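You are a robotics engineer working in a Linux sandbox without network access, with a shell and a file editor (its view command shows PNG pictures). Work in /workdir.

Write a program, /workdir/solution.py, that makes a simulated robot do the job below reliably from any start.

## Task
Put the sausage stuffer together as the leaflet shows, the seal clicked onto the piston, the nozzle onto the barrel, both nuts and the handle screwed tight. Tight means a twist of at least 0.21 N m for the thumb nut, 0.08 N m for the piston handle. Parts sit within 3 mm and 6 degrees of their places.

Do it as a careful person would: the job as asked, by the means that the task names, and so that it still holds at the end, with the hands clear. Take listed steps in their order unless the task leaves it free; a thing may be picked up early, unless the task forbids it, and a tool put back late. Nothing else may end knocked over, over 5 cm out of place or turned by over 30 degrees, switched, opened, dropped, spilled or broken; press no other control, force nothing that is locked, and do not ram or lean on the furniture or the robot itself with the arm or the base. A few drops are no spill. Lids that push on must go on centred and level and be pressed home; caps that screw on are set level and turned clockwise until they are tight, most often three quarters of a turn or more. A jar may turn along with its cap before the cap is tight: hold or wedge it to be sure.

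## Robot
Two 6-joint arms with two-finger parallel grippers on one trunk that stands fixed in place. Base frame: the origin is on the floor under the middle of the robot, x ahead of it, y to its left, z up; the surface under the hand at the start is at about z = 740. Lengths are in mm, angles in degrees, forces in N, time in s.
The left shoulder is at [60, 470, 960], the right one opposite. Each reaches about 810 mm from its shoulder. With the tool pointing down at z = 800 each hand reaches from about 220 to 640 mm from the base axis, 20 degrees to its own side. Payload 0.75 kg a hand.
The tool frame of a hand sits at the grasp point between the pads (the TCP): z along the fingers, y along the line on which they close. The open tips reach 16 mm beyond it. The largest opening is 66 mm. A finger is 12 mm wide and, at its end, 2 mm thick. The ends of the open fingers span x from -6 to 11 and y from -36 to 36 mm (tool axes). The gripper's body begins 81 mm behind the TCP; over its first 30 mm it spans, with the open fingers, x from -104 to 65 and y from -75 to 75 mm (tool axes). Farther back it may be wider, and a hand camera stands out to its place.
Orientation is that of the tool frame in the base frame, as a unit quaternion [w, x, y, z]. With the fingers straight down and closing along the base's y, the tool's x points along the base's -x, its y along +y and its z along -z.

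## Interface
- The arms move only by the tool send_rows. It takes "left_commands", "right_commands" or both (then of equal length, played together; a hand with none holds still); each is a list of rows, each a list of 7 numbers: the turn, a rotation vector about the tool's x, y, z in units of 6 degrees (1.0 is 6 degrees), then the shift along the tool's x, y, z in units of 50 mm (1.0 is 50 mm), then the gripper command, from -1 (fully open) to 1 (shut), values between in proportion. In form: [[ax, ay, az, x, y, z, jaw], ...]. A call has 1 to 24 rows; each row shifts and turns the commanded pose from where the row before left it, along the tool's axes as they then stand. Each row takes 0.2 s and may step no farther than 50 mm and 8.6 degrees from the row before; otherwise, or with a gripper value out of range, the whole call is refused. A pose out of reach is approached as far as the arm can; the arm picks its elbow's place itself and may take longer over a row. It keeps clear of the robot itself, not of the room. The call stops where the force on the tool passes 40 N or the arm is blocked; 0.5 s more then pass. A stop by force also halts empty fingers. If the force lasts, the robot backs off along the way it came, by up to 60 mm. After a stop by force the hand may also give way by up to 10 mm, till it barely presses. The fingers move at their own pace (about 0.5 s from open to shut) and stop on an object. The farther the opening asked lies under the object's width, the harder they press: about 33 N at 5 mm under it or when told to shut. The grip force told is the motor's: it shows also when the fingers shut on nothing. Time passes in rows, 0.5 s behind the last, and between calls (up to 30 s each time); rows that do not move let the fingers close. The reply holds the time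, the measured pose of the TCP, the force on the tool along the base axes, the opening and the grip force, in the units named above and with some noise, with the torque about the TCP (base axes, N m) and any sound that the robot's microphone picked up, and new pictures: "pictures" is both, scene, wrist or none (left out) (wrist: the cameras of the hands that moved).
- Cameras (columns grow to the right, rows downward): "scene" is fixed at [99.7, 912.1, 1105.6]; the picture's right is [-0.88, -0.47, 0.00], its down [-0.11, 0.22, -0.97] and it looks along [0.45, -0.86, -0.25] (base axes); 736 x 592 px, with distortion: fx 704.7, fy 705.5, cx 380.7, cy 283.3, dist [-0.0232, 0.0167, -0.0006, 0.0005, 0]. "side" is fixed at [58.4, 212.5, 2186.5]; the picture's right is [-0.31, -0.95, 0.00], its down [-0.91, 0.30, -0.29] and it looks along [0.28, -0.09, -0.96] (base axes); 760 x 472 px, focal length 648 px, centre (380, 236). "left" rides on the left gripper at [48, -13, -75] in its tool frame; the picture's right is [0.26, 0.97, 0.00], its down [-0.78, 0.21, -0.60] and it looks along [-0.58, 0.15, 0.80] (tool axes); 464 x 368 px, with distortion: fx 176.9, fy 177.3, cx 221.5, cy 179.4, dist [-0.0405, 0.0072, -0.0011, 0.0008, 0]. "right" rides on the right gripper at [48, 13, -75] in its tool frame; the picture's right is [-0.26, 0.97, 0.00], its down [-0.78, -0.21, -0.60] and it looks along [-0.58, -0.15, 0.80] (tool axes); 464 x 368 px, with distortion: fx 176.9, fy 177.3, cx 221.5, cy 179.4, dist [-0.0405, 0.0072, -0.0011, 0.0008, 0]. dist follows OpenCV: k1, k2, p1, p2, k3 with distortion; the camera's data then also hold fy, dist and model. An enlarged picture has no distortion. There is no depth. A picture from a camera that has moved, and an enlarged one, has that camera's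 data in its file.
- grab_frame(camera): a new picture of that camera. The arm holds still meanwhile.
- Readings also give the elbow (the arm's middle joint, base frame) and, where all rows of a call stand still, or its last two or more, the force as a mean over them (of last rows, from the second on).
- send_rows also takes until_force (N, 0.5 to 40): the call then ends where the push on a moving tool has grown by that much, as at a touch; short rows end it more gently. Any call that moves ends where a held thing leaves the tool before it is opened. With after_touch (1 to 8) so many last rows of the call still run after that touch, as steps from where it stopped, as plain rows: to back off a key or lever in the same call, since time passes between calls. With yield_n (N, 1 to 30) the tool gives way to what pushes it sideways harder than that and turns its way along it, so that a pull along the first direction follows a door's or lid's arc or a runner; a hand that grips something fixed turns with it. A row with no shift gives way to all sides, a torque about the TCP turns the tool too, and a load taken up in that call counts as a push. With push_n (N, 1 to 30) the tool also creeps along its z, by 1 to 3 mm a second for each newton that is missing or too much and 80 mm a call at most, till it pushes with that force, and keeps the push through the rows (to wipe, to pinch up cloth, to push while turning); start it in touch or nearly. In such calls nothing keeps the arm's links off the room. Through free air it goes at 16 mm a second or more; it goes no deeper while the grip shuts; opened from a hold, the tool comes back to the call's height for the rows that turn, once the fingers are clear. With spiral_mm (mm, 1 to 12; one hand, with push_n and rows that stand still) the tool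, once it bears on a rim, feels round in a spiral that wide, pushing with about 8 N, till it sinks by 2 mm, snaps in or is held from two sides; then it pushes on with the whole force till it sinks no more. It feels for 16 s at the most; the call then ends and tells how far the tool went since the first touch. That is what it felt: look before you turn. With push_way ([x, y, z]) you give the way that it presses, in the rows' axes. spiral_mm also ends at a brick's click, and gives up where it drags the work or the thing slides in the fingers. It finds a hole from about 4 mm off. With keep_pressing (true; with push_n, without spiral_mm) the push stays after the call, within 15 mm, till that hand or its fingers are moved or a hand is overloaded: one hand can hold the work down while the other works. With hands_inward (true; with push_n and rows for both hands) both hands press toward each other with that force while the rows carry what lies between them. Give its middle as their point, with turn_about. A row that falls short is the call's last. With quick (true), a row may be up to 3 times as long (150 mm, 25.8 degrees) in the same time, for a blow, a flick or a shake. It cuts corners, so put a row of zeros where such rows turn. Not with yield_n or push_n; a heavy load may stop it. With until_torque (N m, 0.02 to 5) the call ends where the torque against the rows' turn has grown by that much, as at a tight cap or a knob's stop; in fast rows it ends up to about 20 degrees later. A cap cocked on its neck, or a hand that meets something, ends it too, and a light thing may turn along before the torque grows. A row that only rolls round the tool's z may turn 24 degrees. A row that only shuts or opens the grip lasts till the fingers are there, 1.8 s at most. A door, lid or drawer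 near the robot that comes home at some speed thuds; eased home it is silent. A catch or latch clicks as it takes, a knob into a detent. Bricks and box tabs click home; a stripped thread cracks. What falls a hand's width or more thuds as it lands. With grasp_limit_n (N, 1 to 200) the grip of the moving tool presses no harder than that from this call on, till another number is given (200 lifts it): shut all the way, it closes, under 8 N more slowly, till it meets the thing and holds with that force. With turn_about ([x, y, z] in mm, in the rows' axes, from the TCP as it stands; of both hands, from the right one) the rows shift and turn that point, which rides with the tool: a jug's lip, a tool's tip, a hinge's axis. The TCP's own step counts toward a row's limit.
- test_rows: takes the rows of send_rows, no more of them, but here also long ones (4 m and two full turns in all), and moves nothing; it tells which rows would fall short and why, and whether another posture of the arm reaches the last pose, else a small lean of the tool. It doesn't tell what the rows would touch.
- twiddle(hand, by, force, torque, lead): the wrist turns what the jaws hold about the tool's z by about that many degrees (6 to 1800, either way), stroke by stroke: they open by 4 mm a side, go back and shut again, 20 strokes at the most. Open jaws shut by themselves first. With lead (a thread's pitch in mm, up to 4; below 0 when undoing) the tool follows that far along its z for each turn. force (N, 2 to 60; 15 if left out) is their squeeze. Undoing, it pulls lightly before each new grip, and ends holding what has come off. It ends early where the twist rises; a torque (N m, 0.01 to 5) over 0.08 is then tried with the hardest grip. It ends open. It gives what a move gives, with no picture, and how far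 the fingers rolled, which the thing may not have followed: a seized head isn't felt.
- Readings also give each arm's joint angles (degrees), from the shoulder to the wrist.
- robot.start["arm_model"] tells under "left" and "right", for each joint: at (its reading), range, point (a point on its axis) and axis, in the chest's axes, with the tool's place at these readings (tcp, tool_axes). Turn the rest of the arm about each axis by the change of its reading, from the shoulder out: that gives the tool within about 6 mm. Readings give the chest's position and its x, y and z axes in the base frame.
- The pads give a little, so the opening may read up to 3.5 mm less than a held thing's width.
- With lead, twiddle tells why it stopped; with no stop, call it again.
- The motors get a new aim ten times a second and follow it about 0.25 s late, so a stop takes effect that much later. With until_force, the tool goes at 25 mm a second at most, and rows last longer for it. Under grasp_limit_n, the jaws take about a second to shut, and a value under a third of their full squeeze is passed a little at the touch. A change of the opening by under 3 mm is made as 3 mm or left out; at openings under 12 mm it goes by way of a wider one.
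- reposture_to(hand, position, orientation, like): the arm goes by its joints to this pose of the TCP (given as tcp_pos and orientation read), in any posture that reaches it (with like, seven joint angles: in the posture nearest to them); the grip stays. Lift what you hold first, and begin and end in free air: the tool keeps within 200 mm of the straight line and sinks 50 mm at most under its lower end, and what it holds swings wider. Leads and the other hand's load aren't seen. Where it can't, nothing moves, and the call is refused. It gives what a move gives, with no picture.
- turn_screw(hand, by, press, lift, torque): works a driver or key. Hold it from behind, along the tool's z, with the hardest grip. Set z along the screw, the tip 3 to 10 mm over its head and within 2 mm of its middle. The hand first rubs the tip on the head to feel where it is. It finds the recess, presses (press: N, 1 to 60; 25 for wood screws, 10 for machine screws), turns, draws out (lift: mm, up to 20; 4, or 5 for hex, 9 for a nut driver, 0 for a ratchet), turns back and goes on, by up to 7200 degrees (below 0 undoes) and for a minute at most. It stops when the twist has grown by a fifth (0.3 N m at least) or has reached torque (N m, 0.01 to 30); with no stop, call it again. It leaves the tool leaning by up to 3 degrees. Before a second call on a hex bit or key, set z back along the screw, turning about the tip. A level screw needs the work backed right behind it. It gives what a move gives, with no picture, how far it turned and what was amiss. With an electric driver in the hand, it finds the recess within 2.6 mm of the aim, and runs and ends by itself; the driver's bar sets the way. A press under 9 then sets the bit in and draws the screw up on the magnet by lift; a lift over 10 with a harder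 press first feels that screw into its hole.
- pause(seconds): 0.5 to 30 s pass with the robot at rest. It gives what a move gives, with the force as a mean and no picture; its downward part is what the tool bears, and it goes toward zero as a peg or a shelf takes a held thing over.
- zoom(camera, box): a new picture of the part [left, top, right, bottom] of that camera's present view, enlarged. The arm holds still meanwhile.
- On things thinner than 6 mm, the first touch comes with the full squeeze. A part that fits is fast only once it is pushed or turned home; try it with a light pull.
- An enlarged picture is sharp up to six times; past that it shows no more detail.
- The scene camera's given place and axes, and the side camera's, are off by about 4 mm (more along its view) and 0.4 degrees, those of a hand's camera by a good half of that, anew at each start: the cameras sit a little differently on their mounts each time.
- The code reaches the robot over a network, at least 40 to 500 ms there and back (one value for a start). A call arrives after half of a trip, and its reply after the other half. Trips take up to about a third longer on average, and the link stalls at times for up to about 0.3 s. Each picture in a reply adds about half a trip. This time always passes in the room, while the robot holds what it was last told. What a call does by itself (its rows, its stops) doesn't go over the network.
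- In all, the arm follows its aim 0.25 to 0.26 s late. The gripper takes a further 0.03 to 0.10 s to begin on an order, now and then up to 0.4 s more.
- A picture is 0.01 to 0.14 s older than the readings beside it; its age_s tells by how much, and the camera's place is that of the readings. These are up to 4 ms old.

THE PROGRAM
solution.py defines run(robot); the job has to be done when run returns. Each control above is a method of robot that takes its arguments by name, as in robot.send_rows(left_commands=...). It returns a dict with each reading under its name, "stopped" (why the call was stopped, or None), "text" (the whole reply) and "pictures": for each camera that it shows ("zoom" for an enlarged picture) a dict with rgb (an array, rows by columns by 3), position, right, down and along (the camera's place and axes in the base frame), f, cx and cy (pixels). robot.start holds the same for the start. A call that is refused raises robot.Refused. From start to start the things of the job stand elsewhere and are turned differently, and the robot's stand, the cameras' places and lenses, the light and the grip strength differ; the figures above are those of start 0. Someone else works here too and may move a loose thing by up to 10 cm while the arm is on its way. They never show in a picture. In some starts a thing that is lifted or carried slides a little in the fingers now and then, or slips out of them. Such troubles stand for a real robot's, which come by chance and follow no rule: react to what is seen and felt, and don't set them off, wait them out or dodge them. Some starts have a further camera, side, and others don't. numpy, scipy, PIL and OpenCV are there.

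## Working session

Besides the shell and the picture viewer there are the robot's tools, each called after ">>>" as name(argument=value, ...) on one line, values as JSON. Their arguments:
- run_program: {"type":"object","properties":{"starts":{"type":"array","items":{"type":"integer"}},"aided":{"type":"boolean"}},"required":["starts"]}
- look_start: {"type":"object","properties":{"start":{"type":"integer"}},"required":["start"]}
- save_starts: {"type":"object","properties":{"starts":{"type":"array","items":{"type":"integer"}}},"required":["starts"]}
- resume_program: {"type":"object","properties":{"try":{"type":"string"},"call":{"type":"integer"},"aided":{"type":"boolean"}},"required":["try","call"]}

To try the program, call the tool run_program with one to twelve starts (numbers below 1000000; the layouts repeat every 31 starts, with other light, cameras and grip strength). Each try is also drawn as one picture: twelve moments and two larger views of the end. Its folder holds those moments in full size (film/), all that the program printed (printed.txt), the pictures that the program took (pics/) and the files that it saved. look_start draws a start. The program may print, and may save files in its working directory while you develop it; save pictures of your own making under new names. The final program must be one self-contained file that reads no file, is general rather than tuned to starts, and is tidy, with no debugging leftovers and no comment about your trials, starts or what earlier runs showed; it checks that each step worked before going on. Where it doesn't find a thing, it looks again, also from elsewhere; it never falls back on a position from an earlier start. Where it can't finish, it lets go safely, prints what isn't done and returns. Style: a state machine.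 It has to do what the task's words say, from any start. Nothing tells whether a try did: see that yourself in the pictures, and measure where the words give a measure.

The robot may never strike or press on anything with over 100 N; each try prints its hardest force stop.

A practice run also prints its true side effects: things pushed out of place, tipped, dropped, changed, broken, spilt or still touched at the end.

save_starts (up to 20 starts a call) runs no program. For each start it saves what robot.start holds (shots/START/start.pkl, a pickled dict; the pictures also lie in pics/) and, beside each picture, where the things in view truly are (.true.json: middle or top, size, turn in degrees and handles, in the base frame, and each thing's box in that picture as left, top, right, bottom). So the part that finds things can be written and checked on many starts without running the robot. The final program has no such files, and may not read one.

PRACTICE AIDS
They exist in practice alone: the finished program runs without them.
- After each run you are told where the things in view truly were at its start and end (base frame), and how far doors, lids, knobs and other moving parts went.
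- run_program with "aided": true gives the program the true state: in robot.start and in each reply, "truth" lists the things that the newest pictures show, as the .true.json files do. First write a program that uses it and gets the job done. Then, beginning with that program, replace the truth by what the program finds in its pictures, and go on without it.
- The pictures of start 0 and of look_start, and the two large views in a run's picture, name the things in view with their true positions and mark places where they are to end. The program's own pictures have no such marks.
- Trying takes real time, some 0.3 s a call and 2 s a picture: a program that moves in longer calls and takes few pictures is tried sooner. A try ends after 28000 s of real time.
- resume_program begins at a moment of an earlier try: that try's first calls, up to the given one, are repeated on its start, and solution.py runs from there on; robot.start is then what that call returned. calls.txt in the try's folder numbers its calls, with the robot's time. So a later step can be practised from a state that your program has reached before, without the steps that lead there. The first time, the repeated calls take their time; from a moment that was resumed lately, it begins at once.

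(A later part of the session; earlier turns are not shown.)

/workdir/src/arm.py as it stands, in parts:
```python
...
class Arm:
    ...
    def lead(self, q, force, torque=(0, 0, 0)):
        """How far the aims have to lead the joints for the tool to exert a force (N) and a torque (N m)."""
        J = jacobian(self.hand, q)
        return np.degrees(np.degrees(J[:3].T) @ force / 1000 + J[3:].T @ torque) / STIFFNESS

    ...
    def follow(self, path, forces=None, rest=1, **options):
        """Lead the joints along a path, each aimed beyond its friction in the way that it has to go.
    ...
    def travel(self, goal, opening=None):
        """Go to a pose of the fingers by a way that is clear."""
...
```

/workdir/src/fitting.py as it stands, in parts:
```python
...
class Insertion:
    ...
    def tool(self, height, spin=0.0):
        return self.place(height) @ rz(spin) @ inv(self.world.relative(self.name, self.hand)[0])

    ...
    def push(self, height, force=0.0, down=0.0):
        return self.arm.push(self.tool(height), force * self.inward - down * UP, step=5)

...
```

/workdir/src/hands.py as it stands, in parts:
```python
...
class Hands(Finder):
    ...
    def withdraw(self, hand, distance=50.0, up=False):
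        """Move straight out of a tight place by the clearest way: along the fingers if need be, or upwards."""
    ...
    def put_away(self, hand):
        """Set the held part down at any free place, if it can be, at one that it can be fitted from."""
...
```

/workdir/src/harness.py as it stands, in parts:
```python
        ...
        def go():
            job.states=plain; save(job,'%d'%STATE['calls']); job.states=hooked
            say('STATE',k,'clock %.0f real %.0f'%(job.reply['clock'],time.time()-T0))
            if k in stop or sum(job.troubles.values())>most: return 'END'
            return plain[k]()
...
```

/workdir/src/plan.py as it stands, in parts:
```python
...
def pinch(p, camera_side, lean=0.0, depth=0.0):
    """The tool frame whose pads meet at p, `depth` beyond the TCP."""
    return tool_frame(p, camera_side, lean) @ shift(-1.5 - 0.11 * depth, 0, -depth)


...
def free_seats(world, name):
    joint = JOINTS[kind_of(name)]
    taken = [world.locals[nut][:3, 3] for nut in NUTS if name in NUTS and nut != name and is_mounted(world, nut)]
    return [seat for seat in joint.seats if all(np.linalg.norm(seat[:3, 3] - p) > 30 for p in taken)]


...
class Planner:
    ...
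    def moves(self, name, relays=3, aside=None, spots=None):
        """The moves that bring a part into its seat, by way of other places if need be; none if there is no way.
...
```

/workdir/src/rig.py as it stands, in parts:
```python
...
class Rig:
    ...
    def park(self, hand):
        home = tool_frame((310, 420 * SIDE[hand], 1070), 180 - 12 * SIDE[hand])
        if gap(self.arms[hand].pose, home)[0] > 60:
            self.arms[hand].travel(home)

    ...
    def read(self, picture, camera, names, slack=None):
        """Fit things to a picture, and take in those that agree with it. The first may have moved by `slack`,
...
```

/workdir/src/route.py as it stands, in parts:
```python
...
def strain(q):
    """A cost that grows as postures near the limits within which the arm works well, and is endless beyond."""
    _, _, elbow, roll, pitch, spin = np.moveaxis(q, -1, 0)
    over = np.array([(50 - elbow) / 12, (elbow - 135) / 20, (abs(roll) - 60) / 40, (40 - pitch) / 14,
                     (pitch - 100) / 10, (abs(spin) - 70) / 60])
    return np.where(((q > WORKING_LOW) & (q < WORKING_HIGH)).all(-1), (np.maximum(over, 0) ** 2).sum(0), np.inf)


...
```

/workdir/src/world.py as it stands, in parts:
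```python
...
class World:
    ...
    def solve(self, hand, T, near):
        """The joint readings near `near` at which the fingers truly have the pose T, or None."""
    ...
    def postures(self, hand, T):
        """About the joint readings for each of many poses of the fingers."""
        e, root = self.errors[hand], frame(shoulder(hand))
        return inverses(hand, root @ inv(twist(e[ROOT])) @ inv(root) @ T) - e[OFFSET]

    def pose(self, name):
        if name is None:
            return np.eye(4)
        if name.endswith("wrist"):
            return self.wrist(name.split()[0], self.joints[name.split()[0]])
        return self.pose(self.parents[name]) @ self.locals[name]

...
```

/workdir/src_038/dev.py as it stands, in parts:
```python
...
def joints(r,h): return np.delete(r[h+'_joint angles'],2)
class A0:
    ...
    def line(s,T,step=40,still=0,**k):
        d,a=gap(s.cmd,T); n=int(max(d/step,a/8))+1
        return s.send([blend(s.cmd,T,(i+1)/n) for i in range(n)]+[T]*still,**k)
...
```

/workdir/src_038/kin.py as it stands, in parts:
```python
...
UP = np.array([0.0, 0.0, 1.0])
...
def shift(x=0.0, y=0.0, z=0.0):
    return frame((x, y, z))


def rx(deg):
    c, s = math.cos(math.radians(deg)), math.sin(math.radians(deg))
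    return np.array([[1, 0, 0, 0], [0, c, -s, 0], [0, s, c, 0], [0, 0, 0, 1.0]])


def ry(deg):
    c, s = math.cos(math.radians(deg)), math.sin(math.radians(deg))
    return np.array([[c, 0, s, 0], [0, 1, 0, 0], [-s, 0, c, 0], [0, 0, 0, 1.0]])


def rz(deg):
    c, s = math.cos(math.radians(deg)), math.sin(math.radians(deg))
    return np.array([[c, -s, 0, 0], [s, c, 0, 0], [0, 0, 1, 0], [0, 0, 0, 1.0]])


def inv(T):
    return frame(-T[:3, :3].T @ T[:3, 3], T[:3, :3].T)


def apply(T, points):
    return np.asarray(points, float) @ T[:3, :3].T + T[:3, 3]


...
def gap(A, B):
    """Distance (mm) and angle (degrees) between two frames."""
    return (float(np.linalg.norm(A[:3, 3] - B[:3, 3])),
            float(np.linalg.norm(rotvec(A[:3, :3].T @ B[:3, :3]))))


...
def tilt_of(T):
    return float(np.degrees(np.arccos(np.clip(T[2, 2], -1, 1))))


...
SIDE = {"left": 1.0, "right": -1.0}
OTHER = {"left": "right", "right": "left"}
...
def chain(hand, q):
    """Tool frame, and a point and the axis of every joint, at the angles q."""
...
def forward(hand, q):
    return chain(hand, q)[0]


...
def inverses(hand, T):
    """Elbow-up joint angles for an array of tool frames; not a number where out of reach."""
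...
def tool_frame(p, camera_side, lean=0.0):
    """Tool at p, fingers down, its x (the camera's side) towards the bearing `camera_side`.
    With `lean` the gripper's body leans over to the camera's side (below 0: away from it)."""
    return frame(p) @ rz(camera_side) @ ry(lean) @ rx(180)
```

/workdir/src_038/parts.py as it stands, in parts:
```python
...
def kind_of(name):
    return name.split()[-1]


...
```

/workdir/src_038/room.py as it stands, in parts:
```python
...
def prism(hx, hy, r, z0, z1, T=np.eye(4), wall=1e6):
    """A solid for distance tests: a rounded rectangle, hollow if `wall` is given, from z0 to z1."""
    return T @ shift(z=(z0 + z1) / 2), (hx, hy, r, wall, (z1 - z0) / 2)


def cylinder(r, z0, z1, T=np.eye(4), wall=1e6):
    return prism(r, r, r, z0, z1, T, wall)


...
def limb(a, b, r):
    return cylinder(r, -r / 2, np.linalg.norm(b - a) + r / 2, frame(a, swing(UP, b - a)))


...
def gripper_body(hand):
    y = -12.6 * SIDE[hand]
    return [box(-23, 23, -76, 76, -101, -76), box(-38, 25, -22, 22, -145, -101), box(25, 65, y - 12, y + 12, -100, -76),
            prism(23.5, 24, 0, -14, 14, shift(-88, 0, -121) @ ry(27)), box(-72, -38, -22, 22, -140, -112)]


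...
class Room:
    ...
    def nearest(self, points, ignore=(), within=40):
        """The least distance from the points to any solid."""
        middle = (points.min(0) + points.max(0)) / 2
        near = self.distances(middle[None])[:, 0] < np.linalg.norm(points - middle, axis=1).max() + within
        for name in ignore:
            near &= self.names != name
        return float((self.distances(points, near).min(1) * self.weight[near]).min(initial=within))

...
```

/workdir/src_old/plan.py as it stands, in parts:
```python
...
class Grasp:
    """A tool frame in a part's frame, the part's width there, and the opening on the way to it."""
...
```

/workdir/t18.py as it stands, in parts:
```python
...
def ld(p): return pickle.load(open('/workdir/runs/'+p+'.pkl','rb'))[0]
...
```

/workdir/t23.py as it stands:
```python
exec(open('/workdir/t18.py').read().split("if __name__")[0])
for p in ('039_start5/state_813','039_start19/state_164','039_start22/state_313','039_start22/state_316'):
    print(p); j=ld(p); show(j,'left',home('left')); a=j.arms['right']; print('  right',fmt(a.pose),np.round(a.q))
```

```bash
cd /workdir; sed -n 253,300p runs/039_start8/log.txt | cut -c1-210; for s in 3 5 6 7 9 16 18 19 22; do echo == $s; awk '/STATE HANDLE/{f=1} f' runs/039_start$s/log.txt | grep "roll" | awk '{printf "%s:%s/%s ", $2, substr($3,1,1), $7} END {print ""}'; done
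```

```text
STATE NOZZLE clock 335 real 517
 REACH nozzle left cost 0.8 lean 0 (463.5 223.2 764.0 | yaw -178.6 tilt 0.0) to (356.6 -73.6 780.9 | yaw -156.5 tilt 15.0) call 230
  pic 195 left f=423: nozzle 1.29 n132 s0.7 w4 0.0 0.7 -0.2 0.0 -0.1 -0.2
  pic 196 left f=307: nozzle 1.26 n140 s0.7 w1 -0.3 -0.2 -0.4 -0.0 -0.1 -0.1
  pic 197 left f=316: nozzle 1.28 n165 s0.8 w1 -0.2 -0.2 -0.2 -0.0 -0.1 -0.0
  gripped tool (418.7 221.3 769.5 | yaw -178.9 tilt 179.3) open 17.4 F [ 1.4 -1.4 -0.2] M [0.01 0.05 0.  ] call 243
  pic 198 left f=234: nozzle 1.16 n112 s0.3 w7 0.3 -0.1 0.2 -0.0 -0.1 -0.0
  pic 199 left f=234: nozzle 1.22 n104 s0.2 w3 -0.0 0.1 0.1 0.1 0.1 -0.1
  pic 200 left f=441: barrel 1.06 n165 s0.3 w3 0.2 -0.1 -0.0 0.0 0.0 -0.0
  pic 201 left f=235: nozzle 1.23 n105 s0.1 w3 0.0 -0.0 -0.0 0.1 -0.0 0.0
  pic 202 right f=590: barrel 0.67 n168 s1.0 w4 0.7 -0.6 0.8 -0.1 0.0 0.1; nozzle 0.55 n107 s0.5 w3 -0.4 0.3 0.2 0.0 0.3 0.1
  pic 203 left f=313: barrel 0.72 n100 s0.6 w1 -0.3 0.3 -0.2 0.0 -0.0 -0.1; nozzle 1.24 n52 s0.5 w1 0.1 -0.0 -0.1 -0.1 -0.1 -0.0
  pic 204 right f=613: barrel 0.71 n169 s0.3 w1 0.1 0.1 0.1 -0.0 0.0 0.0; nozzle 0.58 n109 s0.4 w1 -0.1 0.4 0.1 0.1 0.2 0.0
  pic 205 left f=319: barrel 0.76 n94 s0.5 w1 -0.1 -0.0 -0.2 -0.0 -0.0 -0.0; nozzle 1.11 n54 s0.4 w1 0.1 -0.0 0.0 0.0 -0.0 -0.0
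  lined up sd[0.3 0.3 0.2 1.9 0.3 0.2] nozzle h 22.2 (22.2 0.1 0.6 | yaw 0.1 tilt 0.2) F [-0.2  2.   0.3] open 17.1 call 261
  push(13, 2) nozzle h 12.5 (12.5 -0.1 0.1 | yaw -0.3 tilt 0.2) F [-3.5  2.7 -0.2] open 17.1 call 262
  pic 206 left f=233: nozzle 1.26 n104 s0.5 w3 -0.2 0.0 -0.5 0.0 -0.7 -0.0
  push(0, 5, 1.0) nozzle h 5.3 (5.3 -0.1 -1.0 | yaw -0.7 tilt 0.2) F [-4.4 -4.4  2. ] open 17.1 call 264
  push(0, 10, 2.0) nozzle h 4.5 (4.5 -0.7 1.0 | yaw -0.3 tilt 0.5) F [-10.1  -0.7  -1.8] open 17.1 call 265
  push(0, 13, 2.6) nozzle h 3.7 (3.7 -1.4 -1.5 | yaw -0.2 tilt 0.1) F [-9.6 -7.1  1.4] open 17.1 call 266
  push(0, 16, 3.2) nozzle h 3.1 (3.1 -0.5 -2.5 | yaw -0.3 tilt 0.5) F [-14.6  -4.6   3.2] open 17.1 call 267
  call 268 send_rows stopped in row 11 (left hand): the arm was blocked; the commanded pose is now the measured one stopped in row 11 (left hand): the arm was blocked; the commanded pose is now the measured one
  push(0, 19, 3.8000000000000003) nozzle h 3.0 (3.0 -0.6 -1.0 | yaw -0.5 tilt 0.4) F [-13.8  -8.4  -1.9] open 17.1 call 268
  pic 207 left f=234: nozzle 1.26 n105 s0.7 w3 -0.2 0.1 1.2 0.1 1.4 -0.1
  pic 208 right f=770: barrel 0.82 n247 s0.6 w9 -0.6 0.6 0.7 0.0 0.1 -0.7; nozzle 0.60 n82 s0.3 w3 0.3 0.1 0.1 0.1 -0.0 0.0
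  push(0, 5, 2.5) nozzle h 3.9 (3.9 -0.7 -0.2 | yaw -0.8 tilt 0.7) F [-2.9 -6.9  0.9] open 17.1 call 273
  push(0, 10, 5.0) nozzle h 3.9 (3.9 -1.1 -0.5 | yaw -0.6 tilt 0.5) F [-8.9 -5.7  3.9] open 17.1 call 274
  push(0, 13, 6.5) nozzle h 3.6 (3.6 -1.3 -2.2 | yaw -0.6 tilt 0.5) F [-13.3  -3.1   6.8] open 17.1 call 275
  call 276 send_rows stopped in row 11 (left hand): the arm was blocked; the commanded pose is now the measured one stopped in row 11 (left hand): the arm was blocked; the commanded pose is now the measured one
  push(0, 16, 8.0) nozzle h 3.8 (3.8 -0.4 -1.7 | yaw -0.5 tilt 0.5) F [-15.3  -4.9   8. ] open 17.1 call 276
  pic 209 left f=234: nozzle 1.25 n105 s1.1 w3 -0.1 0.1 1.7 0.1 2.3 -0.1
  pic 210 right f=770: barrel 0.74 n251 s2.0 w9 0.9 -0.3 0.5 -0.0 0.5 0.8; nozzle 0.68 n68 s0.7 w2 0.3 0.2 -0.1 -0.0 0.1 -0.0
TROUBLE NOZZLE Trouble('the nozzle does not click on') call 280
   at run > go > fit_nozzle
SAVED 280 at call 280
STATE RECOVER clock 406 real 646
  pic 211 right f=376: base 0.78 n436 s1.5 w2 -0.4 0.8 0.5 0.1 -0.2 -0.3
  pic 212 right f=1047: seal 0.97 n494 s0.4 w5 -0.4 -0.4 -0.5 -0.0 0.0 -0.0
  pic 213 scene f=4732: piston 1.04 n648 s2.6 w17 -1.9 5.5 2.0 -0.2 -0.2 -19.7
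  pic 214 right f=582: bridge 1.03 n317 s1.1 w1 0.7 -0.3 -1.3 0.0 0.1 0.1
  pic 215 scene f=4727: first nut 0.82 n120 s0.4 w4 1.2 -2.1 -0.9 -0.0 -0.0 -0.0
  pic 216 right f=989: second nut 0.97 n124 s1.1 w3 -0.3 0.3 0.8 -0.0 -0.0 -0.1
  pic 217 right f=1003: handle 0.82 n303 s0.5 w1 0.2 -0.2 -0.2 -0.0 -0.0 0.0
SAVED 295 at call 295
STATE NOZZLE clock 431 real 697
  pic 218 left f=233: nozzle 1.25 n97 s0.6 w3 -0.3 0.1 -0.5 0.1 -0.8 -0.1
  pic 219 left f=449: barrel 1.04 n214 s1.4 w3 -0.6 0.9 -0.4 0.0 -0.2 -0.1
  pic 220 left f=234: nozzle 1.22 n99 s0.1 w3 -0.1 -0.0 0.0 -0.0 -0.0 0.0
== 3
198:T/0.03 182:T/0.04 180:T/0.05 180:T/0.02 180:T/0.02 180:T/0.00 180:T/-0.01 181:T/0.01 181:F/-0.07 6:T/0.22 2:T/0.15 2:T/0.11 6:T/0.19 2:T/0.24 2:T/0.34 
== 5
197:T/0.08 181:T/0.04 181:T/0.05 180:T/0.03 181:T/0.02 181:T/0.03 181:T/0.02 181:T/0.07 180:T/0.09 181:F/-0.09 0:T/0.01 6:T/0.16 2:T/0.10 6:T/0.07 6:T/0.14 6:T/0.40 2:T/0.37 
== 6
196:T/0.01 180:T/0.01 181:T/0.05 180:T/0.02 180:T/0.04 180:T/0.04 181:F/-0.14 6:T/0.21 2:T/0.21 2:T/0.17 2:T/0.13 6:T/0.31 2:T/0.36 
== 7
192:T/0.04 181:T/0.02 181:T/0.05 181:T/0.06 181:T/0.07 179:T/0.06 180:T/0.02 181:F/-0.07 6:T/0.09 6:T/0.01 6:T/0.21 2:T/0.27 2:T/0.28 
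== 9
208:T/0.03 180:T/0.03 180:T/0.06 180:T/0.03 181:T/-0.03 182:T/0.01 181:T/0.00 181:T/0.06 181:F/-0.05 6:T/0.17 2:T/0.11 6:T/0.06 6:T/0.18 2:T/0.25 2:T/0.27 
== 16
228:T/0.03 180:T/0.05 181:T/0.03 181:T/0.01 180:T/0.05 180:T/0.01 181:T/0.04 181:T/0.03 181:F/-0.13 243:F/-0.10 240:F/-0.11 6:T/0.09 6:T/-0.02 6:T/0.23 2:T/0.28 2:T/0.26 
== 18
209:T/0.03 181:T/0.04 180:T/0.09 180:T/0.05 180:T/0.04 180:T/0.05 180:T/0.03 180:T/0.11 181:F/-0.15 6:T/0.24 2:T/0.28 
== 19
201:T/0.06 180:T/0.06 180:T/0.03 181:T/0.04 180:T/0.04 180:T/0.05 180:F/-0.09 6:T/0.27 2:T/0.28 
== 22
206:T/0.05 181:T/0.05 181:T/0.05 180:T/0.01 181:T/0.05 181:T/0.05 180:T/0.16 181:F/-0.08 6:T/0.21 2:T/0.24 2:T/0.21 2:T/0.06 6:T/0.23 2:T/0.31 2:T/0.34 
```

```bash
cd /workdir; for d in runs/03[6-9]_start*; do awk -v d=$d '/STATE NOZZLE/{f=1} /STATE SEAL/{f=0} f' $d/log.txt | grep "push(0\|snap\|blocked\|SEATED" | cut -c1-120 | awk -v d=$d '/snap/{printf "SNAP "; next} /blocked/{printf "BLK "; next} /SEATED/{printf "%s", $0; next} {gsub(/,/,"",$2); printf "%s:h%s ", $2, $6} END {print " <" d}' | cut -c1-230; done; sed -n 308,322p runs/039_start8/log.txt | cut -c1-170
```

```text
 <runs/036_start0
 <runs/037_start0
5:h6.1 10:h5.1 13:h4.6 16:h4.0 BLK 19:h-0.3  SEATED nozzle True [-0.   0.4  0.4] (55.0 -0.4 21.9 | yaw 0.4 tilt 14.8) <runs/038_start0
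5:h5.6 10:h4.8 13:h4.0 16:h3.1 BLK 19:h0.1  SEATED nozzle True [0.3 0.1 0.5] (55.3 -0.1 22.1 | yaw -0.0 tilt 15.1) <runs/038_start1
5:h4.7 10:h3.8 13:h3.1 16:h2.1 BLK 19:h-1.2  SEATED nozzle True [0.1 0.1 0.2] (55.1 -0.0 22.1 | yaw 0.1 tilt 14.8) <runs/038_start2
 <runs/038_start4
5:h8.8 10:h8.8 13:h5.2 SNAP 16:h-1.2  SEATED nozzle True [-0.1  0.2  0. ] (54.9 0.1 22.2 | yaw -0.0 tilt 15.0) <runs/039_start16
5:h4.5 10:h3.3 SNAP 13:h-0.5  SEATED nozzle True [0.4 0.4 0.4] (55.4 0.4 22.1 | yaw -0.0 tilt 0.4) <runs/039_start18
5:h3.9 SNAP 10:h-0.3  SEATED nozzle True [0.2 0.5 0.4] (55.2 -0.4 22.3 | yaw 0.4 tilt 60.0) <runs/039_start19
5:h4.7 10:h3.4 SNAP 13:h-0.4  SEATED nozzle True [-0.1  0.5  0.4] (54.9 -0.4 22.4 | yaw -0.3 tilt 60.0) <runs/039_start22
5:h6.3 10:h5.5 13:h4.1 16:h2.2 SNAP 19:h-1.6  SEATED nozzle True [-0.3  0.4  0.1] (54.7 0.1 22.4 | yaw 0.0 tilt 30.0) <runs/039_start3
5:h5.0 10:h4.0 13:h3.5 16:h2.6 BLK 19:h-1.1  SEATED nozzle True [0.2 0.2 0.9] (55.2 0.1 22.2 | yaw -0.3 tilt 15.3) <runs/039_start33
5:h6.0 10:h5.2 13:h4.1 16:h4.3 BLK 19:h0.3  SEATED nozzle True [0.8 0.7 2.1] (55.8 0.5 22.6 | yaw 0.0 tilt 2.1) <runs/039_start5
5:h5.1 10:h3.9 13:h3.0 16:h2.3 SNAP 19:h-1.3  SEATED nozzle True [0.3 0.1 0.9] (55.3 0.1 22.1 | yaw -0.2 tilt 0.9) <runs/039_start6
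5:h4.3 10:h3.4 SNAP 13:h-0.5  SEATED nozzle True [0.3 0.2 0.3] (55.3 0.2 22.1 | yaw -0.3 tilt 0.2) <runs/039_start66
5:h4.9 10:h3.7 13:h3.1 16:h2.3 BLK 19:h-0.9  SEATED nozzle True [-0.   0.1  0.2] (55.0 0.1 21.9 | yaw -0.2 tilt 30.1) <runs/039_start7
5:h5.3 10:h4.5 13:h3.7 16:h3.1 BLK 19:h3.0 5:h3.9 10:h3.9 13:h3.6 BLK 16:h3.8 5:h4.5 10:h3.9 13:h2.9 BLK 16:h2.8 5:h3.6 10:h3.5 SNAP 13:h0.1  SEATED nozzle True [0.4 0.1 0.9] (55.4 0.1 22.1 | yaw -0.3 tilt 15.0) <runs/039_start8
5:h4.0 10:h3.0 SNAP 13:h-0.5  SEATED nozzle True [0.3 0.3 1.1] (55.3 0.1 22.3 | yaw -0.3 tilt 1.0) <runs/039_start9
  push(0, 5, 1.0) nozzle h 4.5 (4.5 -1.0 0.6 | yaw -0.9 tilt 0.4) F [-4.9 -3.2 -2.8] open 16.8 call 317
  push(0, 10, 2.0) nozzle h 3.9 (3.9 0.0 -0.0 | yaw -0.2 tilt 0.5) F [-10.7  -0.2   2.6] open 16.8 call 318
  push(0, 13, 2.6) nozzle h 2.9 (2.9 -0.2 -0.3 | yaw -0.6 tilt 0.5) F [-11.   -6.9  -1.6] open 16.8 call 319
  call 320 send_rows stopped in row 10 (left hand): the arm was blocked; the commanded pose is now the measured one stopped in row 10 (left hand): the arm was blocked; th
  push(0, 16, 3.2) nozzle h 2.8 (2.8 0.5 0.2 | yaw -0.2 tilt 0.4) F [-13.1  -8.4   1.6] open 16.8 call 320
  pic 226 left f=234: nozzle 1.26 n100 s0.4 w3 -0.0 -0.1 -0.4 0.0 -0.7 0.1
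  pic 227 right f=777: barrel 0.82 n244 s0.9 w9 -0.9 0.9 0.2 0.0 -0.2 -0.2; nozzle 0.65 n69 s0.4 w2 -0.1 0.3 -0.3 -0.0 -0.1 -0.0
  push(0, 5, 2.5) nozzle h 3.6 (3.6 -0.6 -0.6 | yaw -0.2 tilt 0.4) F [-4.1 -7.9  0.3] open 16.8 call 325
  push(0, 10, 5.0) nozzle h 3.5 (3.5 -1.1 -1.3 | yaw -0.2 tilt 1.0) F [-11.6   1.    5.2] open 16.8 call 326
  call 327 send_rows None heard: snap
  push(0, 13, 6.5) nozzle h 0.1 (0.1 -1.7 -1.0 | yaw -0.6 tilt 0.6) F [-9.2 -9.9 -1.3] open 16.8 call 327
  pic 228 left f=183: barrel 0.92 n156 s0.5 w2 -0.1 0.3 -0.2 0.0 -0.0 -0.5; nozzle 1.20 n82 s0.3 w4 0.2 -0.1 -0.2 -0.0 0.1 -0.5
  pic 229 left f=652: barrel 0.93 n336 s0.6 w3 0.4 -0.6 -0.0 -0.1 -0.0 -0.2; nozzle 0.71 n77 s0.9 w2 0.3 0.0 0.3 0.0 0.6 -0.2
 SEATED nozzle True [0.4 0.1 0.9] (55.4 0.1 22.1 | yaw -0.3 tilt 15.0)
SAVED 334 at call 334
```

```bash
cd /workdir; grep -h -A1 "blocked" runs/03[6-9]_start*/log.txt | cut -c1-110 | grep -v "^--" | paste - - | awk '{$1=$1};1' | cut -c1-230 | sed 's/the arm was blocked; the commanded pose is now the me[a-z]*//' | head -40; python3 - <<'E'
exec(open('/workdir/t18.py').read().split("if __name__")[0])
for p in ('039_start8/state_334','039_start7/state_%s'%max(1,0),):
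    try: j=ld(p)
    except Exception as e: print(e); continue
    W=j.world; a=j.arms['left']; T=W.pose('nozzle')@GRASPS['nozzle'][0].pose
    T=W.pose('nozzle')@pinch((47,0,0),180,0,5); q=W.postures('left',T); print(np.round(q))
    for f in (13,16,19,22):
        F=-f*W.pose('barrel')[:3,0]-0.2*f*UP
        print(f,np.round(a.lead(q,F),1),np.round(gap(forward('left',q),forward('left',q+a.lead(q,F))),1))
E
```

```text
call 54 send_rows stopped in row 12 (left hand):  22 False [-0.2 -0.7 -0.1] lag [0. 0. 0. 0. 0. 0.] aimgap [0. 0.] F [ 2.68 23.93 8.99] M [0.14 0.04 0.15] open
stopped in row 12 (left hand):  one call 131 send_rows stopped in row 11 (left hand): the arm was blocked; the commanded pose is now the measure
push(0, 19, 3.8000000000000003) nozzle h -0.3 (-0.3 0.4 -0.2 | yaw 0.3 tilt 0.4) F [ 9. 14.8 3.1] open 17. call 146 send_rows stopped in row 11 (left hand): 
push(0, 19, 3.8000000000000003) nozzle h 0.1 (0.1 -0.1 -0.4 | yaw 0.3 tilt 0.1) F [13.4 9. 1.9] open 16.7 call 151 send_rows stopped in row 11 (left hand): 
push(0, 19, 3.8000000000000003) nozzle h -1.2 (-1.2 0.9 -0.6 | yaw 0.2 tilt 0.1) F [-13.3 -10.8 4.5] open call 79 send_rows stopped in row 15 (left hand): 
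pic 57 scene f=1952: base 0.77 n849 s0.9 w31 6.3 2.8 0.5 -0.1 0.1 -5.9 call 102 send_rows stopped in row 12 (left hand): 
pic 62 scene f=2036: base 0.89 n872 s1.2 w22 10.5 0.5 0.7 -0.0 0.0 -7.2 call 71 send_rows stopped in row 9 (right hand): 
pic 48 scene f=1995: base 0.81 n838 s0.6 w33 -4.5 -2.7 -0.8 -0.0 -0.1 2.3 call 123 send_rows stopped in row 10 (right hand): 
pic 124 scene f=2412: base 0.85 n1205 s0.9 w9 -8.2 0.4 1.2 -0.1 0.0 -3.8 call 243 send_rows stopped in row 11 (left hand): 
push(0, 19, 3.8000000000000003) nozzle h -1.1 (-1.1 0.7 -0.9 | yaw -0.2 tilt 0.3) F [-14.5 -6.1 1.1] open call 254 send_rows stopped in row 11 (left hand): 
push(0, 19, 3.8000000000000003) nozzle h 0.3 (0.3 0.3 -0.9 | yaw -0.2 tilt 0.3) F [-17.8 -2.2 2.5] open 1 call 172 send_rows stopped in row 11 (left hand): 
push(0, 19, 3.8000000000000003) nozzle h -0.9 (-0.9 0.8 0.4 | yaw 0.4 tilt 0.3) F [16. 5. 2.8] open 17.2 call 268 send_rows stopped in row 11 (left hand): 
push(0, 19, 3.8000000000000003) nozzle h 3.0 (3.0 -0.6 -1.0 | yaw -0.5 tilt 0.4) F [-13.8 -8.4 -1.9] open call 276 send_rows stopped in row 11 (left hand): 
push(0, 16, 8.0) nozzle h 3.8 (3.8 -0.4 -1.7 | yaw -0.5 tilt 0.5) F [-15.3 -4.9 8. ] open 17.1 call 276 call 320 send_rows stopped in row 10 (left hand): 
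push(0, 16, 3.2) nozzle h 2.8 (2.8 0.5 0.2 | yaw -0.2 tilt 0.4) F [-13.1 -8.4 1.6] open 16.8 call 320
[ 68.  55.  54.  -3.  54. -94.]
13 [-5.5  0.4  0.3 -2.1  0.2  0. ] [65.6  5.2]
16 [-6.8  0.4  0.3 -2.6  0.2  0. ] [80.7  6.4]
19 [-8.   0.5  0.4 -3.1  0.2  0. ] [95.8  7.7]
22 [-9.3  0.6  0.5 -3.6  0.3  0. ] [110.9   8.9]
[Errno 2] No such file or directory: '/workdir/runs/039_start7/state_1.pkl'
```

```bash
cd /workdir; grep "SHORT" runs/039_start5/log.txt | head -1 | sed 's/array//g'; python3 t23.py 2>&1 | cut -c1-200; sed -n 1,75p src/kin.py
```

```text
   SHORT q [107. -69. 136.  -9.  99.  87.] aims [([ 71.,   8., 106., -31.,  40.,  46.]), ([ 72., -12., 114., -21.,  57.,  47.]), ([ 73., -35., 123., -12.,  75.,  50.]), ([ 74., -59., 132.,  -4.,  91.,  54.]), ([ 74., -58., 129.,  -2.,  94.,  56.]), ([ 75., -34., 117.,  -6.,  85.,  58.]), ([ 76., -10., 105., -10.,  75.,  59.]), ([ 76.,  14.,  92., -14.,  66.,  61.]), ([ 76.,  29.,  84., -17.,  60.,  62.])]
039_start5/state_813
left (255.2 -67.5 852.0 | yaw -174.1 tilt 165.9) [ 76.  52.  49. -19.  80.  85.] fing:nozzle 47 body:arm 18 arm:arm 77
 -> (310.0 420.0 1070.0 | yaw 168.0 tilt 180.0) [ 13. -19. 108.  -5.  93.   1.] fing:robot 168 body:robot 175 arm:robot 217
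  lift 40 (array([ 76.,  50.,  45., -19.,  85.,  83.]), array([6., 5.]))
  lift 40 (array([ 13., -19., 100.,  -5., 100.,   1.]), array([38., 38., 38.]))
  lift 90 (array([ 76.,  50.,  36., -19.,  94.,  80.]), array([  6.,   6., -10., -27.]))
  lift 90 (array([ 13., -16.,  88.,  -5., 110.,  -0.]), array([38., 38., 38., 38., 38.]))
  lift 150 (array([ 77.,  44.,  34., -19., 101.,  78.]), array([  6., -15., -20., -18.]))
  lift 150 None
route False
  right (391.4 -39.2 1002.0 | yaw -153.9 tilt 179.5) [ 53.  42.  36.  -0. 101.  30.]
039_start19/state_164
left (394.9 20.5 820.3 | yaw 104.0 tilt 133.4) [ 67.  44.  82. -60.  56.  34.] fing:barrel 23 body:arm -8 arm:base 39
 -> (310.0 420.0 1070.0 | yaw 168.0 tilt 180.0) [ 11. -19. 108.  -0.  94.   0.] fing:robot 168 body:robot 175 arm:robot 217
  lift 40 (array([ 67.,  40.,  81., -57.,  58.,  29.]), array([-18., -27.]))
  lift 40 (array([ 11., -18., 100.,  -1., 101.,   0.]), array([38., 38., 38.]))
  lift 90 (array([ 67.,  35.,  79., -54.,  62.,  23.]), array([-20., -28., -26., -35.]))
  lift 90 (array([ 11., -16.,  88.,  -1., 111.,   0.]), array([38., 38., 38., 38., 38.]))
  lift 150 (array([ 67.,  31.,  75., -50.,  67.,  15.]), array([-23., -24., -38., -28., -29.]))
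  lift 150 None
route False
  right (407.3 -78.9 967.0 | yaw -90.0 tilt 179.4) [ 48.  35.  55.   1.  90. -40.]
039_start22/state_313
left (116.3 -8.2 896.2 | yaw -172.0 tilt 144.5) [ 95.  35.  78. -33.  80. 113.] fing:robot 41 body:arm 14 arm:arm 74
 -> (310.0 420.0 1070.0 | yaw 168.0 tilt 180.0) [  9. -19. 108.   2.  90.  -3.] fing:robot 168 body:robot 175 arm:robot 217
  lift 40 (array([ 95.,  32.,  75., -33.,  85., 110.]), array([-16.]))
  lift 40 (array([  9., -19., 100.,   2.,  98.,  -3.]), array([38., 38., 38.]))
  lift 90 (array([ 95.,  30.,  69., -33.,  92., 105.]), array([ -9., -25., -29.]))
  lift 90 (array([  9., -16.,  88.,   2., 108.,  -3.]), array([38., 38., 38., 38., 38., 38.]))
  lift 150 (array([ 95.,  29.,  59., -33., 101.,  99.]), array([ -8., -26., -30., -25.,  -2.]))
  lift 150 (array([  9., -11.,  71.,   2., 120.,  -2.]), array([38., 38., 38., 38., 38., 38., 38., 38., 38., 38.]))
route False
  right (301.2 62.2 973.9 | yaw -155.3 tilt 138.1) [ 75.  30.  73. -37.  52.  69.]
039_start22/state_316
left (90.5 -13.7 933.8 | yaw -171.6 tilt 144.3) [ 98.  34.  71. -32.  88. 112.] fing:robot 78 body:arm 7 arm:arm 89
 -> (310.0 420.0 1070.0 | yaw 168.0 tilt 180.0) [  9. -19. 108.   2.  90.  -3.] fing:robot 168 body:robot 175 arm:robot 217
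  lift 40 (array([ 98.,  32.,  67., -32.,  93., 108.]), array([-1., -4.]))
  lift 40 (array([  9., -19., 100.,   2.,  98.,  -3.]), array([38., 38., 38.]))
  lift 90 (array([ 98.,  31.,  59., -33., 101., 103.]), array([-1., -5., -7., -1.]))
  lift 90 (array([  9., -16.,  88.,   2., 108.,  -3.]), array([38., 38., 38., 38., 38., 38.]))
  lift 150 (array([ 98.,  33.,  44., -35., 112.,  96.]), array([-1., -5., -8., -4.,  6., 20., 16.]))
  lift 150 (array([  9., -11.,  71.,   2., 120.,  -2.]), array([38., 38., 38., 38., 38., 38., 38., 38., 38., 38.]))
route False
  right (300.7 62.0 975.9 | yaw -155.0 tilt 138.0) [ 75.  30.  73. -37.  52.  68.]
import copy
import math
from collections import Counter, namedtuple

import numpy as np
import cv2
from scipy.spatial.transform import Rotation

# ---------------------------------------------------------------- geometry

UP = np.array([0.0, 0.0, 1.0])


def unit(v):
    v = np.asarray(v, float)
    return v / np.linalg.norm(v, axis=-1, keepdims=True)


def cross(a, b):
    return a[..., [1, 2, 0]] * b[..., [2, 0, 1]] - a[..., [2, 0, 1]] * b[..., [1, 2, 0]]


def wrap(deg):
    return (deg + 180.0) % 360.0 - 180.0


def heading(deg):
    return np.array([np.cos(np.radians(deg)), np.sin(np.radians(deg)), 0.0])


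def bearing(v):
    return float(np.degrees(np.arctan2(v[1], v[0])))


def turn(rotvec):
    """Rotation matrix of a rotation vector in degrees."""
    return cv2.Rodrigues(np.radians(np.asarray(rotvec, float)))[0]


def rotvec(R):
    v = np.array([R[2, 1] - R[1, 2], R[0, 2] - R[2, 0], R[1, 0] - R[0, 1]]) / 2
    sine, cosine = np.linalg.norm(v), (np.trace(R[:3, :3]) - 1) / 2
    if cosine < -0.99:
        return Rotation.from_matrix(R[:3, :3]).as_rotvec(degrees=True)
    return v * np.degrees(np.arctan2(sine, cosine) / max(sine, 1e-12))


def frame(p=(0, 0, 0), R=None):
    T = np.eye(4)
    T[:3, 3] = p
    if R is not None:
        T[:3, :3] = R[:3, :3]
    return T


def shift(x=0.0, y=0.0, z=0.0):
    return frame((x, y, z))


def rx(deg):
    c, s = math.cos(math.radians(deg)), math.sin(math.radians(deg))
    return np.array([[1, 0, 0, 0], [0, c, -s, 0], [0, s, c, 0], [0, 0, 0, 1.0]])


def ry(deg):
    c, s = math.cos(math.radians(deg)), math.sin(math.radians(deg))
    return np.array([[c, 0, s, 0], [0, 1, 0, 0], [-s, 0, c, 0], [0, 0, 0, 1.0]])


def rz(deg):
    c, s = math.cos(math.radians(deg)), math.sin(math.radians(deg))
    return np.array([[c, -s, 0, 0], [s, c, 0, 0], [0, 0, 1, 0], [0, 0, 0, 1.0]])


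def inv(T):
```

View /workdir/start0/pics/000_side.png

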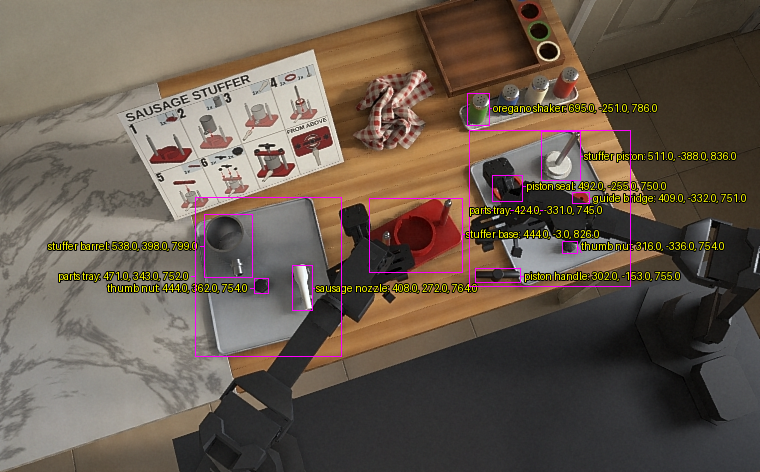

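```bash
cd /workdir; cp -r src src_039; cat > ed.py <<'E'
def sub(f,a,b,n=1):
    p='/workdir/src/'+f+'.py'; s=open(p).read()
    assert s.count(a)>=1,(f,a)
    assert n==0 or s.count(a)==n,(f,a,s.count(a))
    open(p,'w').write(s.replace(a,b))
E
python3 - <<'E'
from ed import sub
# --- room: split the other arm off, fingers' own test
sub('room','''class Room:
    """What one arm has to keep clear of, as the world model stands."""

    def __init__(self, world, hand, other_arm=True, table_weight=1.0):
        self.world, self.hand = world, hand
        found = [("table", *box(-400, 1500, -1500, 1500, 0, TABLE))] + [("robot", *solid) for solid in ROBOT]
        for name in world.parts:
            T = world.pose(name)
            found += [(name, T @ local, size) for local, size in SOLIDS[kind_of(name)]]
            if name in TRAYS:
                found.append(("table", *prism(160, 140, 20, 0, TRAY_FLOOR - TABLE, T)))
            if name == "left tray":
                found += [("cradle", T @ local, size) for local, size in CRADLE]
        if all(tray in world.parts for tray in TRAYS):
            back = max(world.pose(name)[0, 3] + (170 if name in TRAYS else 130)
                       for name in (*TRAYS, "base") if name in world.parts)
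            found.append(("clutter", *prism(300, 1500, 0, -100, 300, shift(back, 0, TABLE) @ ry(15) @ shift(300))))
        if other_arm:
            other = OTHER[hand]
            T, points = world.pose(other), chain(other, world.joints[other])[1]
            half = world.openings[other] / 2
            solids = gripper_body(other) + [box(-28, 28, -half - 28, half + 28, -76, -25),
                                            box(-18, 16, -half - 20, half + 20, -25, 16)]
            found += [("arm", T @ local, size) for local, size in solids]
            found += [("arm", *limb(a, b, 45)) for a, b in zip(points[1:4], [*points[2:4], apply(T, (0, 0, -150))])]
''','''def thing_solids(world):
    found = [("table", *box(-400, 1500, -1500, 1500, 0, TABLE))] + [("robot", *solid) for solid in ROBOT]
    for name in world.parts:
        T = world.pose(name)
        found += [(name, T @ local, size) for local, size in SOLIDS[kind_of(name)]]
        if name in TRAYS:
            found.append(("table", *prism(160, 140, 20, 0, TRAY_FLOOR - TABLE, T)))
        if name == "left tray":
            found += [("cradle", T @ local, size) for local, size in CRADLE]
    if all(tray in world.parts for tray in TRAYS):
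        back = max(world.pose(name)[0, 3] + (170 if name in TRAYS else 130)
                   for name in (*TRAYS, "base") if name in world.parts)
        found.append(("clutter", *prism(300, 1500, 0, -100, 300, shift(back, 0, TABLE) @ ry(15) @ shift(300))))
    return found


def arm_solids(world, hand):
    T, points, half = world.pose(hand), chain(hand, world.joints[hand])[1], world.openings[hand] / 2
    solids = gripper_body(hand) + [box(-28, 28, -half - 28, half + 28, -76, -25),
                                   box(-18, 16, -half - 20, half + 20, -25, 16)]
    if world.screwing == hand:
        solids += [cylinder(110, -150, -76), cylinder(half + 32, -76, -25)]
    limbs = [limb(a, b, 45) for a, b in zip(points[1:4], [*points[2:4], apply(T, (0, 0, -150))])]
    return [("arm", T @ local, size) for local, size in solids] + [("arm", *solid) for solid in limbs]


class Room:
    """What one arm has to keep clear of, as the world model stands."""

    def __init__(self, world, hand, things=True, other_arm=True, table_weight=1.0):
        self.world, self.hand = world, hand
        found = (thing_solids(world) if things else []) + (arm_solids(world, OTHER[hand]) if other_arm else [])
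''')
sub('room','''    def clearance(self, q, opening''','''    def finger_room(self, T, opening, ignore=()):
        finger = FINGER_POINTS + [0, opening / 2, 0]
        return self.nearest(apply(T, np.r_[finger, finger * [1, -1, 1]]), ignore)

    def clearance(self, q, opening''')
sub('room','''        carried, finger = [name for name, _ in load], FINGER_POINTS + [0, opening / 2, 0]
        least = self.nearest(apply(T, np.r_[finger, finger * [1, -1, 1]]), carried)
''','''        carried = [name for name, _ in load]
        least = self.finger_room(T, opening, carried)
''')
sub('world','''        self.dead_ends = []
''','''        self.dead_ends, self.screwing = [], None
''')
# --- route
sub('route','for fold in (100, 135):','for fold in (85, 105):')
sub('route','''    return np.array(found)[strain(inverses(hand, np.array(found))) < 3]''','''    found = np.array(found)
    return found[(strain(inverses(hand, found)) < 3) & (found[:, 0, 3] > 170)]''')
# --- plan
sub('plan','''                spare[hand, g] = self.clearance(hand, approach[g], grasp.opening)
''','''                closing = [self.rooms[hand].finger_room(approach[g, 0], width, [part for part, _ in group])
                           for width in np.arange(grasp.width, grasp.opening, 6)]
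                spare[hand, g] = self.clearance(hand, approach[g], grasp.opening, least=min(closing, default=40))
''')
sub('plan','''    "nut": [Grasp(tool_frame((0, 0, 20), side), 28.5, opening, cost)
            for side in range(30, 360, 60) for opening, cost in ((48, 0), (38, 1.5))],''','''    "nut": [Grasp(tool_frame((0, 0, z), side), 28.5, opening, cost + (z - 20) / 4)
            for side in range(30, 360, 60) for z in (20, 25) for opening, cost in ((48, 0), (38, 1.5))],''')
sub('plan','''    "nut": [Rest(np.eye(4), 60), Rest(shift(-12, 0, 14) @ ry(90), 360), Rest(shift(z=19.7) @ rx(180), 60)],''',
'''    "nut": [Rest(np.eye(4), 60), Rest(shift(-12, 0, 14.3) @ ry(90) @ rz(30), 360),
            Rest(shift(-9, 0, 8.5) @ ry(58) @ rz(30), 360), Rest(shift(z=19.7) @ rx(180), 60)],''')
# --- drag
sub('drag','''DRAG_COST, DRAG_STEP, DRAG_STEPS = 4.0, 15.0, 12''','''DRAG_COST, DRAG_STEP, DRAG_STEPS, UNREACHABLE = 4.0, 15.0, 12, 1000.0''')
sub('drag','''                total += sum(move.cost for move in moves)
                if total > limit or not moves:
                    return np.inf
                ends = [world.pose(joint.target) @ seat for seat in free_seats(world, name)]
                seat = free_seats(world, name)[np.argmin([gap(T, moves[-1].way[-1])[0] for T in ends])]
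''','''                total += sum(move.cost for move in moves) if moves else UNREACHABLE
                if total > limit:
                    return np.inf
                if moves:
                    seat = inv(world.pose(joint.target)) @ moves[-1].way[-1]
''')
sub('drag','(8 if best[1] is not None else 40)','(8 if best[0] < UNREACHABLE else 40)')
# --- arm
sub('arm','''        self.width, self.holding, self.held_width, self.busy = WIDEST, None, 0.0, False
''','''        self.width, self.holding, self.held_width = WIDEST, None, 0.0
''')
sub('arm','''    @property
    def lag(self):''','''    @property
    def is_free(self):
        return not self.holding and self.world.screwing != self.hand

    @property
    def lag(self):''')
sub('arm','''    def glide(self, goal, step=12, **options):
        path = self.line(goal, step)
''','''    def claim(self, path):
        """Have the other arm, if it is free, get out of the way of a path. Returns the path."""
        room, other = Room(self.world, self.hand, things=False), self.rig.arms[OTHER[self.hand]]
        if other.is_free and min(room.clearance(q, self.opening, self.load) for q in path) < 3:
            other.make_way()
        return path

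    def glide(self, goal, step=12, **options):
        path = self.claim(self.line(goal, step))
''')
sub('arm','''        path = self.line(goal, step)
        ramp''','''        path = self.claim(self.line(goal, step))
        ramp''')
sub('arm','''    def jaws(self, width''','''    @property
    def is_parked(self):
        return gap(self.pose, HOME[self.hand])[0] < 60

    def make_way(self):
        """Try to park. Returns whether the arm has moved there."""
        if self.is_parked or self.world.screwing == self.hand:
            return False
        try:
            self.travel(HOME[self.hand])
        except NoWay:
            return False
        return True

    def jaws(self, width''')
sub('arm','''

class Trouble(''','''HOME = {hand: tool_frame((310, 420 * side, 1070), 180 - 12 * side) for hand, side in SIDE.items()}


class Trouble(''')
# --- rig
sub('rig','''        home = tool_frame((310, 420 * SIDE[hand], 1070), 180 - 12 * SIDE[hand])
        if gap(self.arms[hand].pose, home)[0] > 60:
            self.arms[hand].travel(home)
''','''        if not self.arms[hand].is_parked:
            self.go(hand, HOME[hand])
''')
sub('rig','''            self.park(OTHER[hand])
            self.arms[hand].travel(goal, opening)''','''            if not self.arms[OTHER[hand]].make_way():
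                raise
            self.arms[hand].travel(goal, opening)''')
# --- hands
sub('hands','if not arm.holding and not arm.busy]','if arm.is_free]')
sub('hands','not arm.follow(min(options)[2])','not arm.follow(arm.claim(min(options)[2]))')
# --- fitting
sub('fitting','''            angle += 7
            path.append(self.arm.solve(self.tool(caught, -angle), path[-1]))
        self.arm.follow(path, [3 * self.inward] * len(path))''','''            angle += 7
            try:
                path.append(self.arm.solve(self.tool(caught, -angle), path[-1]))
            except NoWay:
                break
        self.arm.follow(self.arm.claim(path), [3 * self.inward] * len(path))''')
# --- job
sub('job','''        screwing.arm.busy = True
''','''        world.screwing = screwing.hand
''')
sub('job','''        screwing.arm.busy = False
''','''        world.screwing = None
''')
sub('job','''        for hand, arm in self.arms.items():
            arm.busy = False
            arm.push(arm.pose)
            if not arm.holding and arm.width < 1:
                arm.jaws(arm.opening + 10)
            if Room''','''        for arm in self.arms.values():
            if not arm.holding and arm.width < 1:
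                arm.jaws(arm.opening + 10)
        self.world.screwing = None
        for hand, arm in self.arms.items():
            arm.push(arm.pose)
            if Room''')
sub('job','''        for arm in self.arms.values():
            arm.glide(shift(z=max(TABLE + 300 - arm.pose[2, 3], 1)) @ arm.pose, 30)
''','''        for hand, arm in self.arms.items():
            self.withdraw(hand, max(TABLE + 300 - arm.pose[2, 3], 1), up=True)
''')
sub('job','''        return "BASE" if isinstance(trouble, OutOfReach) and state != "BASE" else "RECOVER"''',
'''        return "BASE" if isinstance(trouble, OutOfReach) and state != "BASE" and self.troubles[state] % 2 else "RECOVER"''')
sub('job','''        if way is None:
            return self.put_away(hand)''','''        if way is None or (kind_of(name) in SCREWS and tilt_of(world.locals[name]) < 155):
            return self.put_away(hand)''')
sub('job','''                if self.snaps > snaps or insertion.height < -4 or not insertion.push(0, force, down * force):
                    break
''','''                if self.snaps == snaps and insertion.height > -4:
                    insertion.push(0, force, down * force)
''')
sub('job','''            if self.snaps > snaps or not arm.push(tool(0), -force * UP):
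                break
''','''            if self.snaps == snaps:
                arm.push(tool(0), -force * UP)
''')
E
grep -n "busy" src/*.py; cat src/dev.py | head -70; cat t22.py | head -40
```

```text
import pickle,time
from kin import *
def pose(r,h):
    q=r[h+'_orientation']; return frame(r[h+'_tcp_pos'],Rotation.from_quat([q[1],q[2],q[3],q[0]]).as_matrix())
def joints(r,h): return np.delete(r[h+'_joint angles'],2)
class A0:
    def __init__(s,robot,h):
        s.r=robot;s.h=h;s.cmd=pose(robot.start,h);s.last=robot.start;s.jaw=-1;s.log=[]
        s.band=np.array([.2,.6,.6,.3,.3,.5])
    @property
    def T(s): return pose(s.last,s.h)
    @property
    def q(s): return inverse(s.h,s.T,joints(s.last,s.h))
    def send(s,Ts,**k):
        for i in range(0,len(Ts),24):
            rows=[]
            for T in Ts[i:i+24]:
                D=inv(s.cmd)@T; rows.append(list(rotvec(D)/6)+list(D[:3,3]/50)+[s.jaw]); s.cmd=T
            s.last=s.r.send_rows(**{s.h+'_commands':rows},**k)
            s.log.append((s.cmd,{a:b for a,b in s.last.items() if a!='pictures'}))
            if s.last['stopped']: print('STOP',s.last['stopped']); break
        return s.last
    def line(s,T,step=40,still=0,**k):
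        d,a=gap(s.cmd,T); n=int(max(d/step,a/8))+1
        return s.send([blend(s.cmd,T,(i+1)/n) for i in range(n)]+[T]*still,**k)
    def settle(s,T,n=4,show=False):
        qs=inverse(s.h,T,s.q)
        for i in range(n):
            q=s.q; c=inverse(s.h,s.cmd,q); e=qs-q; lag=c-q
            if show: print('   ',np.round(s.T[:3,3]-T[:3,3],1),np.round(e,2),np.round(lag,2))
            if gap(s.T,T)[0]<.3 and gap(s.T,T)[1]<.3: break
            tol=np.array([.02,.03,.04,.1,.07,.2])
            new=c.copy()
            for j in range(6):
                if abs(e[j])<tol[j]: continue
                sg=np.sign(e[j])
                new[j]=qs[j]+sg*max(sg*lag[j],.7*s.band[j])
            s.send([forward(s.h,new)]*2)
        if show: print('  =',np.round(s.T[:3,3]-T[:3,3],1),np.round(qs-s.q,2))
def truth(r): 
    d={}
    for t in r.get('truth',[]): d.setdefault(t['name'],[]).append(t)
    return d
def cam_of(p): return frame(p['position'],np.array([p['right'],p['down'],p['along']]).T)
import json
def loadpic(f):
    p=json.load(open(f[:-4]+'.json')); p['rgb']=cv2.imread(f)[:,:,::-1].copy(); return p
def overlay(pic,items,screens=(),s=2,gain=.75):
    from see import Outline
    im=cv2.resize((255*(pic.rgb[:,:,::-1]/255.)**gain).astype(np.uint8),None,fx=s,fy=s,interpolation=cv2.INTER_CUBIC)
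    for group,T in items:
        o=Outline(pic,group,T,screens,spacing=5)
        if not len(o.points): continue
        uv,n,J=o.project(T); off,w,_=o.match(T,.7)
        for p,a,b in zip(uv,off,w):
            cv2.circle(im,tuple(int(x) for x in ((p+.5)*s-.5)*16),14,(0,255,0) if abs(a)<1 and b>.3 else (255,128,0),-1,cv2.LINE_AA,4)
    return im
NAME={'stuffer base':'base','stuffer barrel':'barrel','sausage nozzle':'nozzle','stuffer piston':'piston','piston seal':'seal','guide bridge':'bridge','thumb nut':'nut','piston handle':'handle','parts tray':'tray'}
def true_pose(t):
    n=NAME.get(t['name']); c=t['centre']; z=t['foot_top_z'][0]; y=t['yaw']
    if n in('base','bridge','tray'): return frame((c[0],c[1],z))@rz(y-90)
    if n=='barrel': return frame((c[0],c[1],z))@rz(y-90)@shift(-17)
    if n=='nozzle': return frame(c)@rz(y-90)@shift(-50)
    if n in('nut','piston'): y+=30
    return frame((c[0],c[1],z))@rz(y)
np.set_printoptions(suppress=True,linewidth=170,precision=2)
import sys; sys.path.insert(0,'/workdir/src')
import os,glob; os.makedirs('/tmp/off',exist_ok=True); os.chdir('/tmp/off')
from harness import *
L=pickle.load(open('/workdir/layouts.pkl','rb'))
G=[(MESH['base'],np.eye(4))]
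def sub(o,k):
    o=copy.copy(o)
    for a in ('points','tangents','outward','colours','contour'): setattr(o,a,getattr(o,a)[k])
    return o
def ev(p,T,level,base,mask):
    turns=np.arange(-9,351,2.).reshape(-1,10); E=[]
    if mask==2: turns=np.array([[0.],[180]])
    for near in turns:
        m=T@rz(near.mean()); o=Outline(p,G,m)
        if mask: o=sub(o,(abs(o.points[:,1])<16)&(o.points[:,0]>36)&(o.points[:,2]>PLATE+.5))
        E+=list((o.scores(m,T@np.array([rz(a) for a in near]),level)-base)*len(o)) if len(o) else [0]*len(near)
    turns=turns.ravel();E=np.array(E);b=turns[E.argmax()]
    return '%4d %4.0f %4.0f'%(wrap(b),E.max(),E[abs(wrap(turns-b))>25].max())
for s in (3,5,6,7,8,9,16,18,19,22,33,66):
    B=true_pose(L[s%31]['stuffer base'][0]); n=0
    for f in sorted(glob.glob('/workdir/runs/039_start%d/pics/*zoom*.png'%s))[:14]:
        d=loadpic(f); C=cam_of(d)
        if d['f']<350: continue
        T=inv(C)@B; p=Picture(d); uv=p.pixel(apply(T,(0,0,75)))
        if (abs(uv-p.size/2)>p.size*.25).any() or not .45<230*p.f/T[2,3]/p.size[1]<1.3: continue
        fit=Fit(p,G,T,np.diag(np.square([15,15,10,3,3,3.])))
        if fit.score>.6 and n<3: n+=1; print(s,f[-12:],'%.0f %.2f'%(p.f,fit.score),'|'.join(ev(p,fit.pose,*a) for a in ((1,.5,0),(0,.2,0),(0,.2,1),(0,.2,2))))
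```

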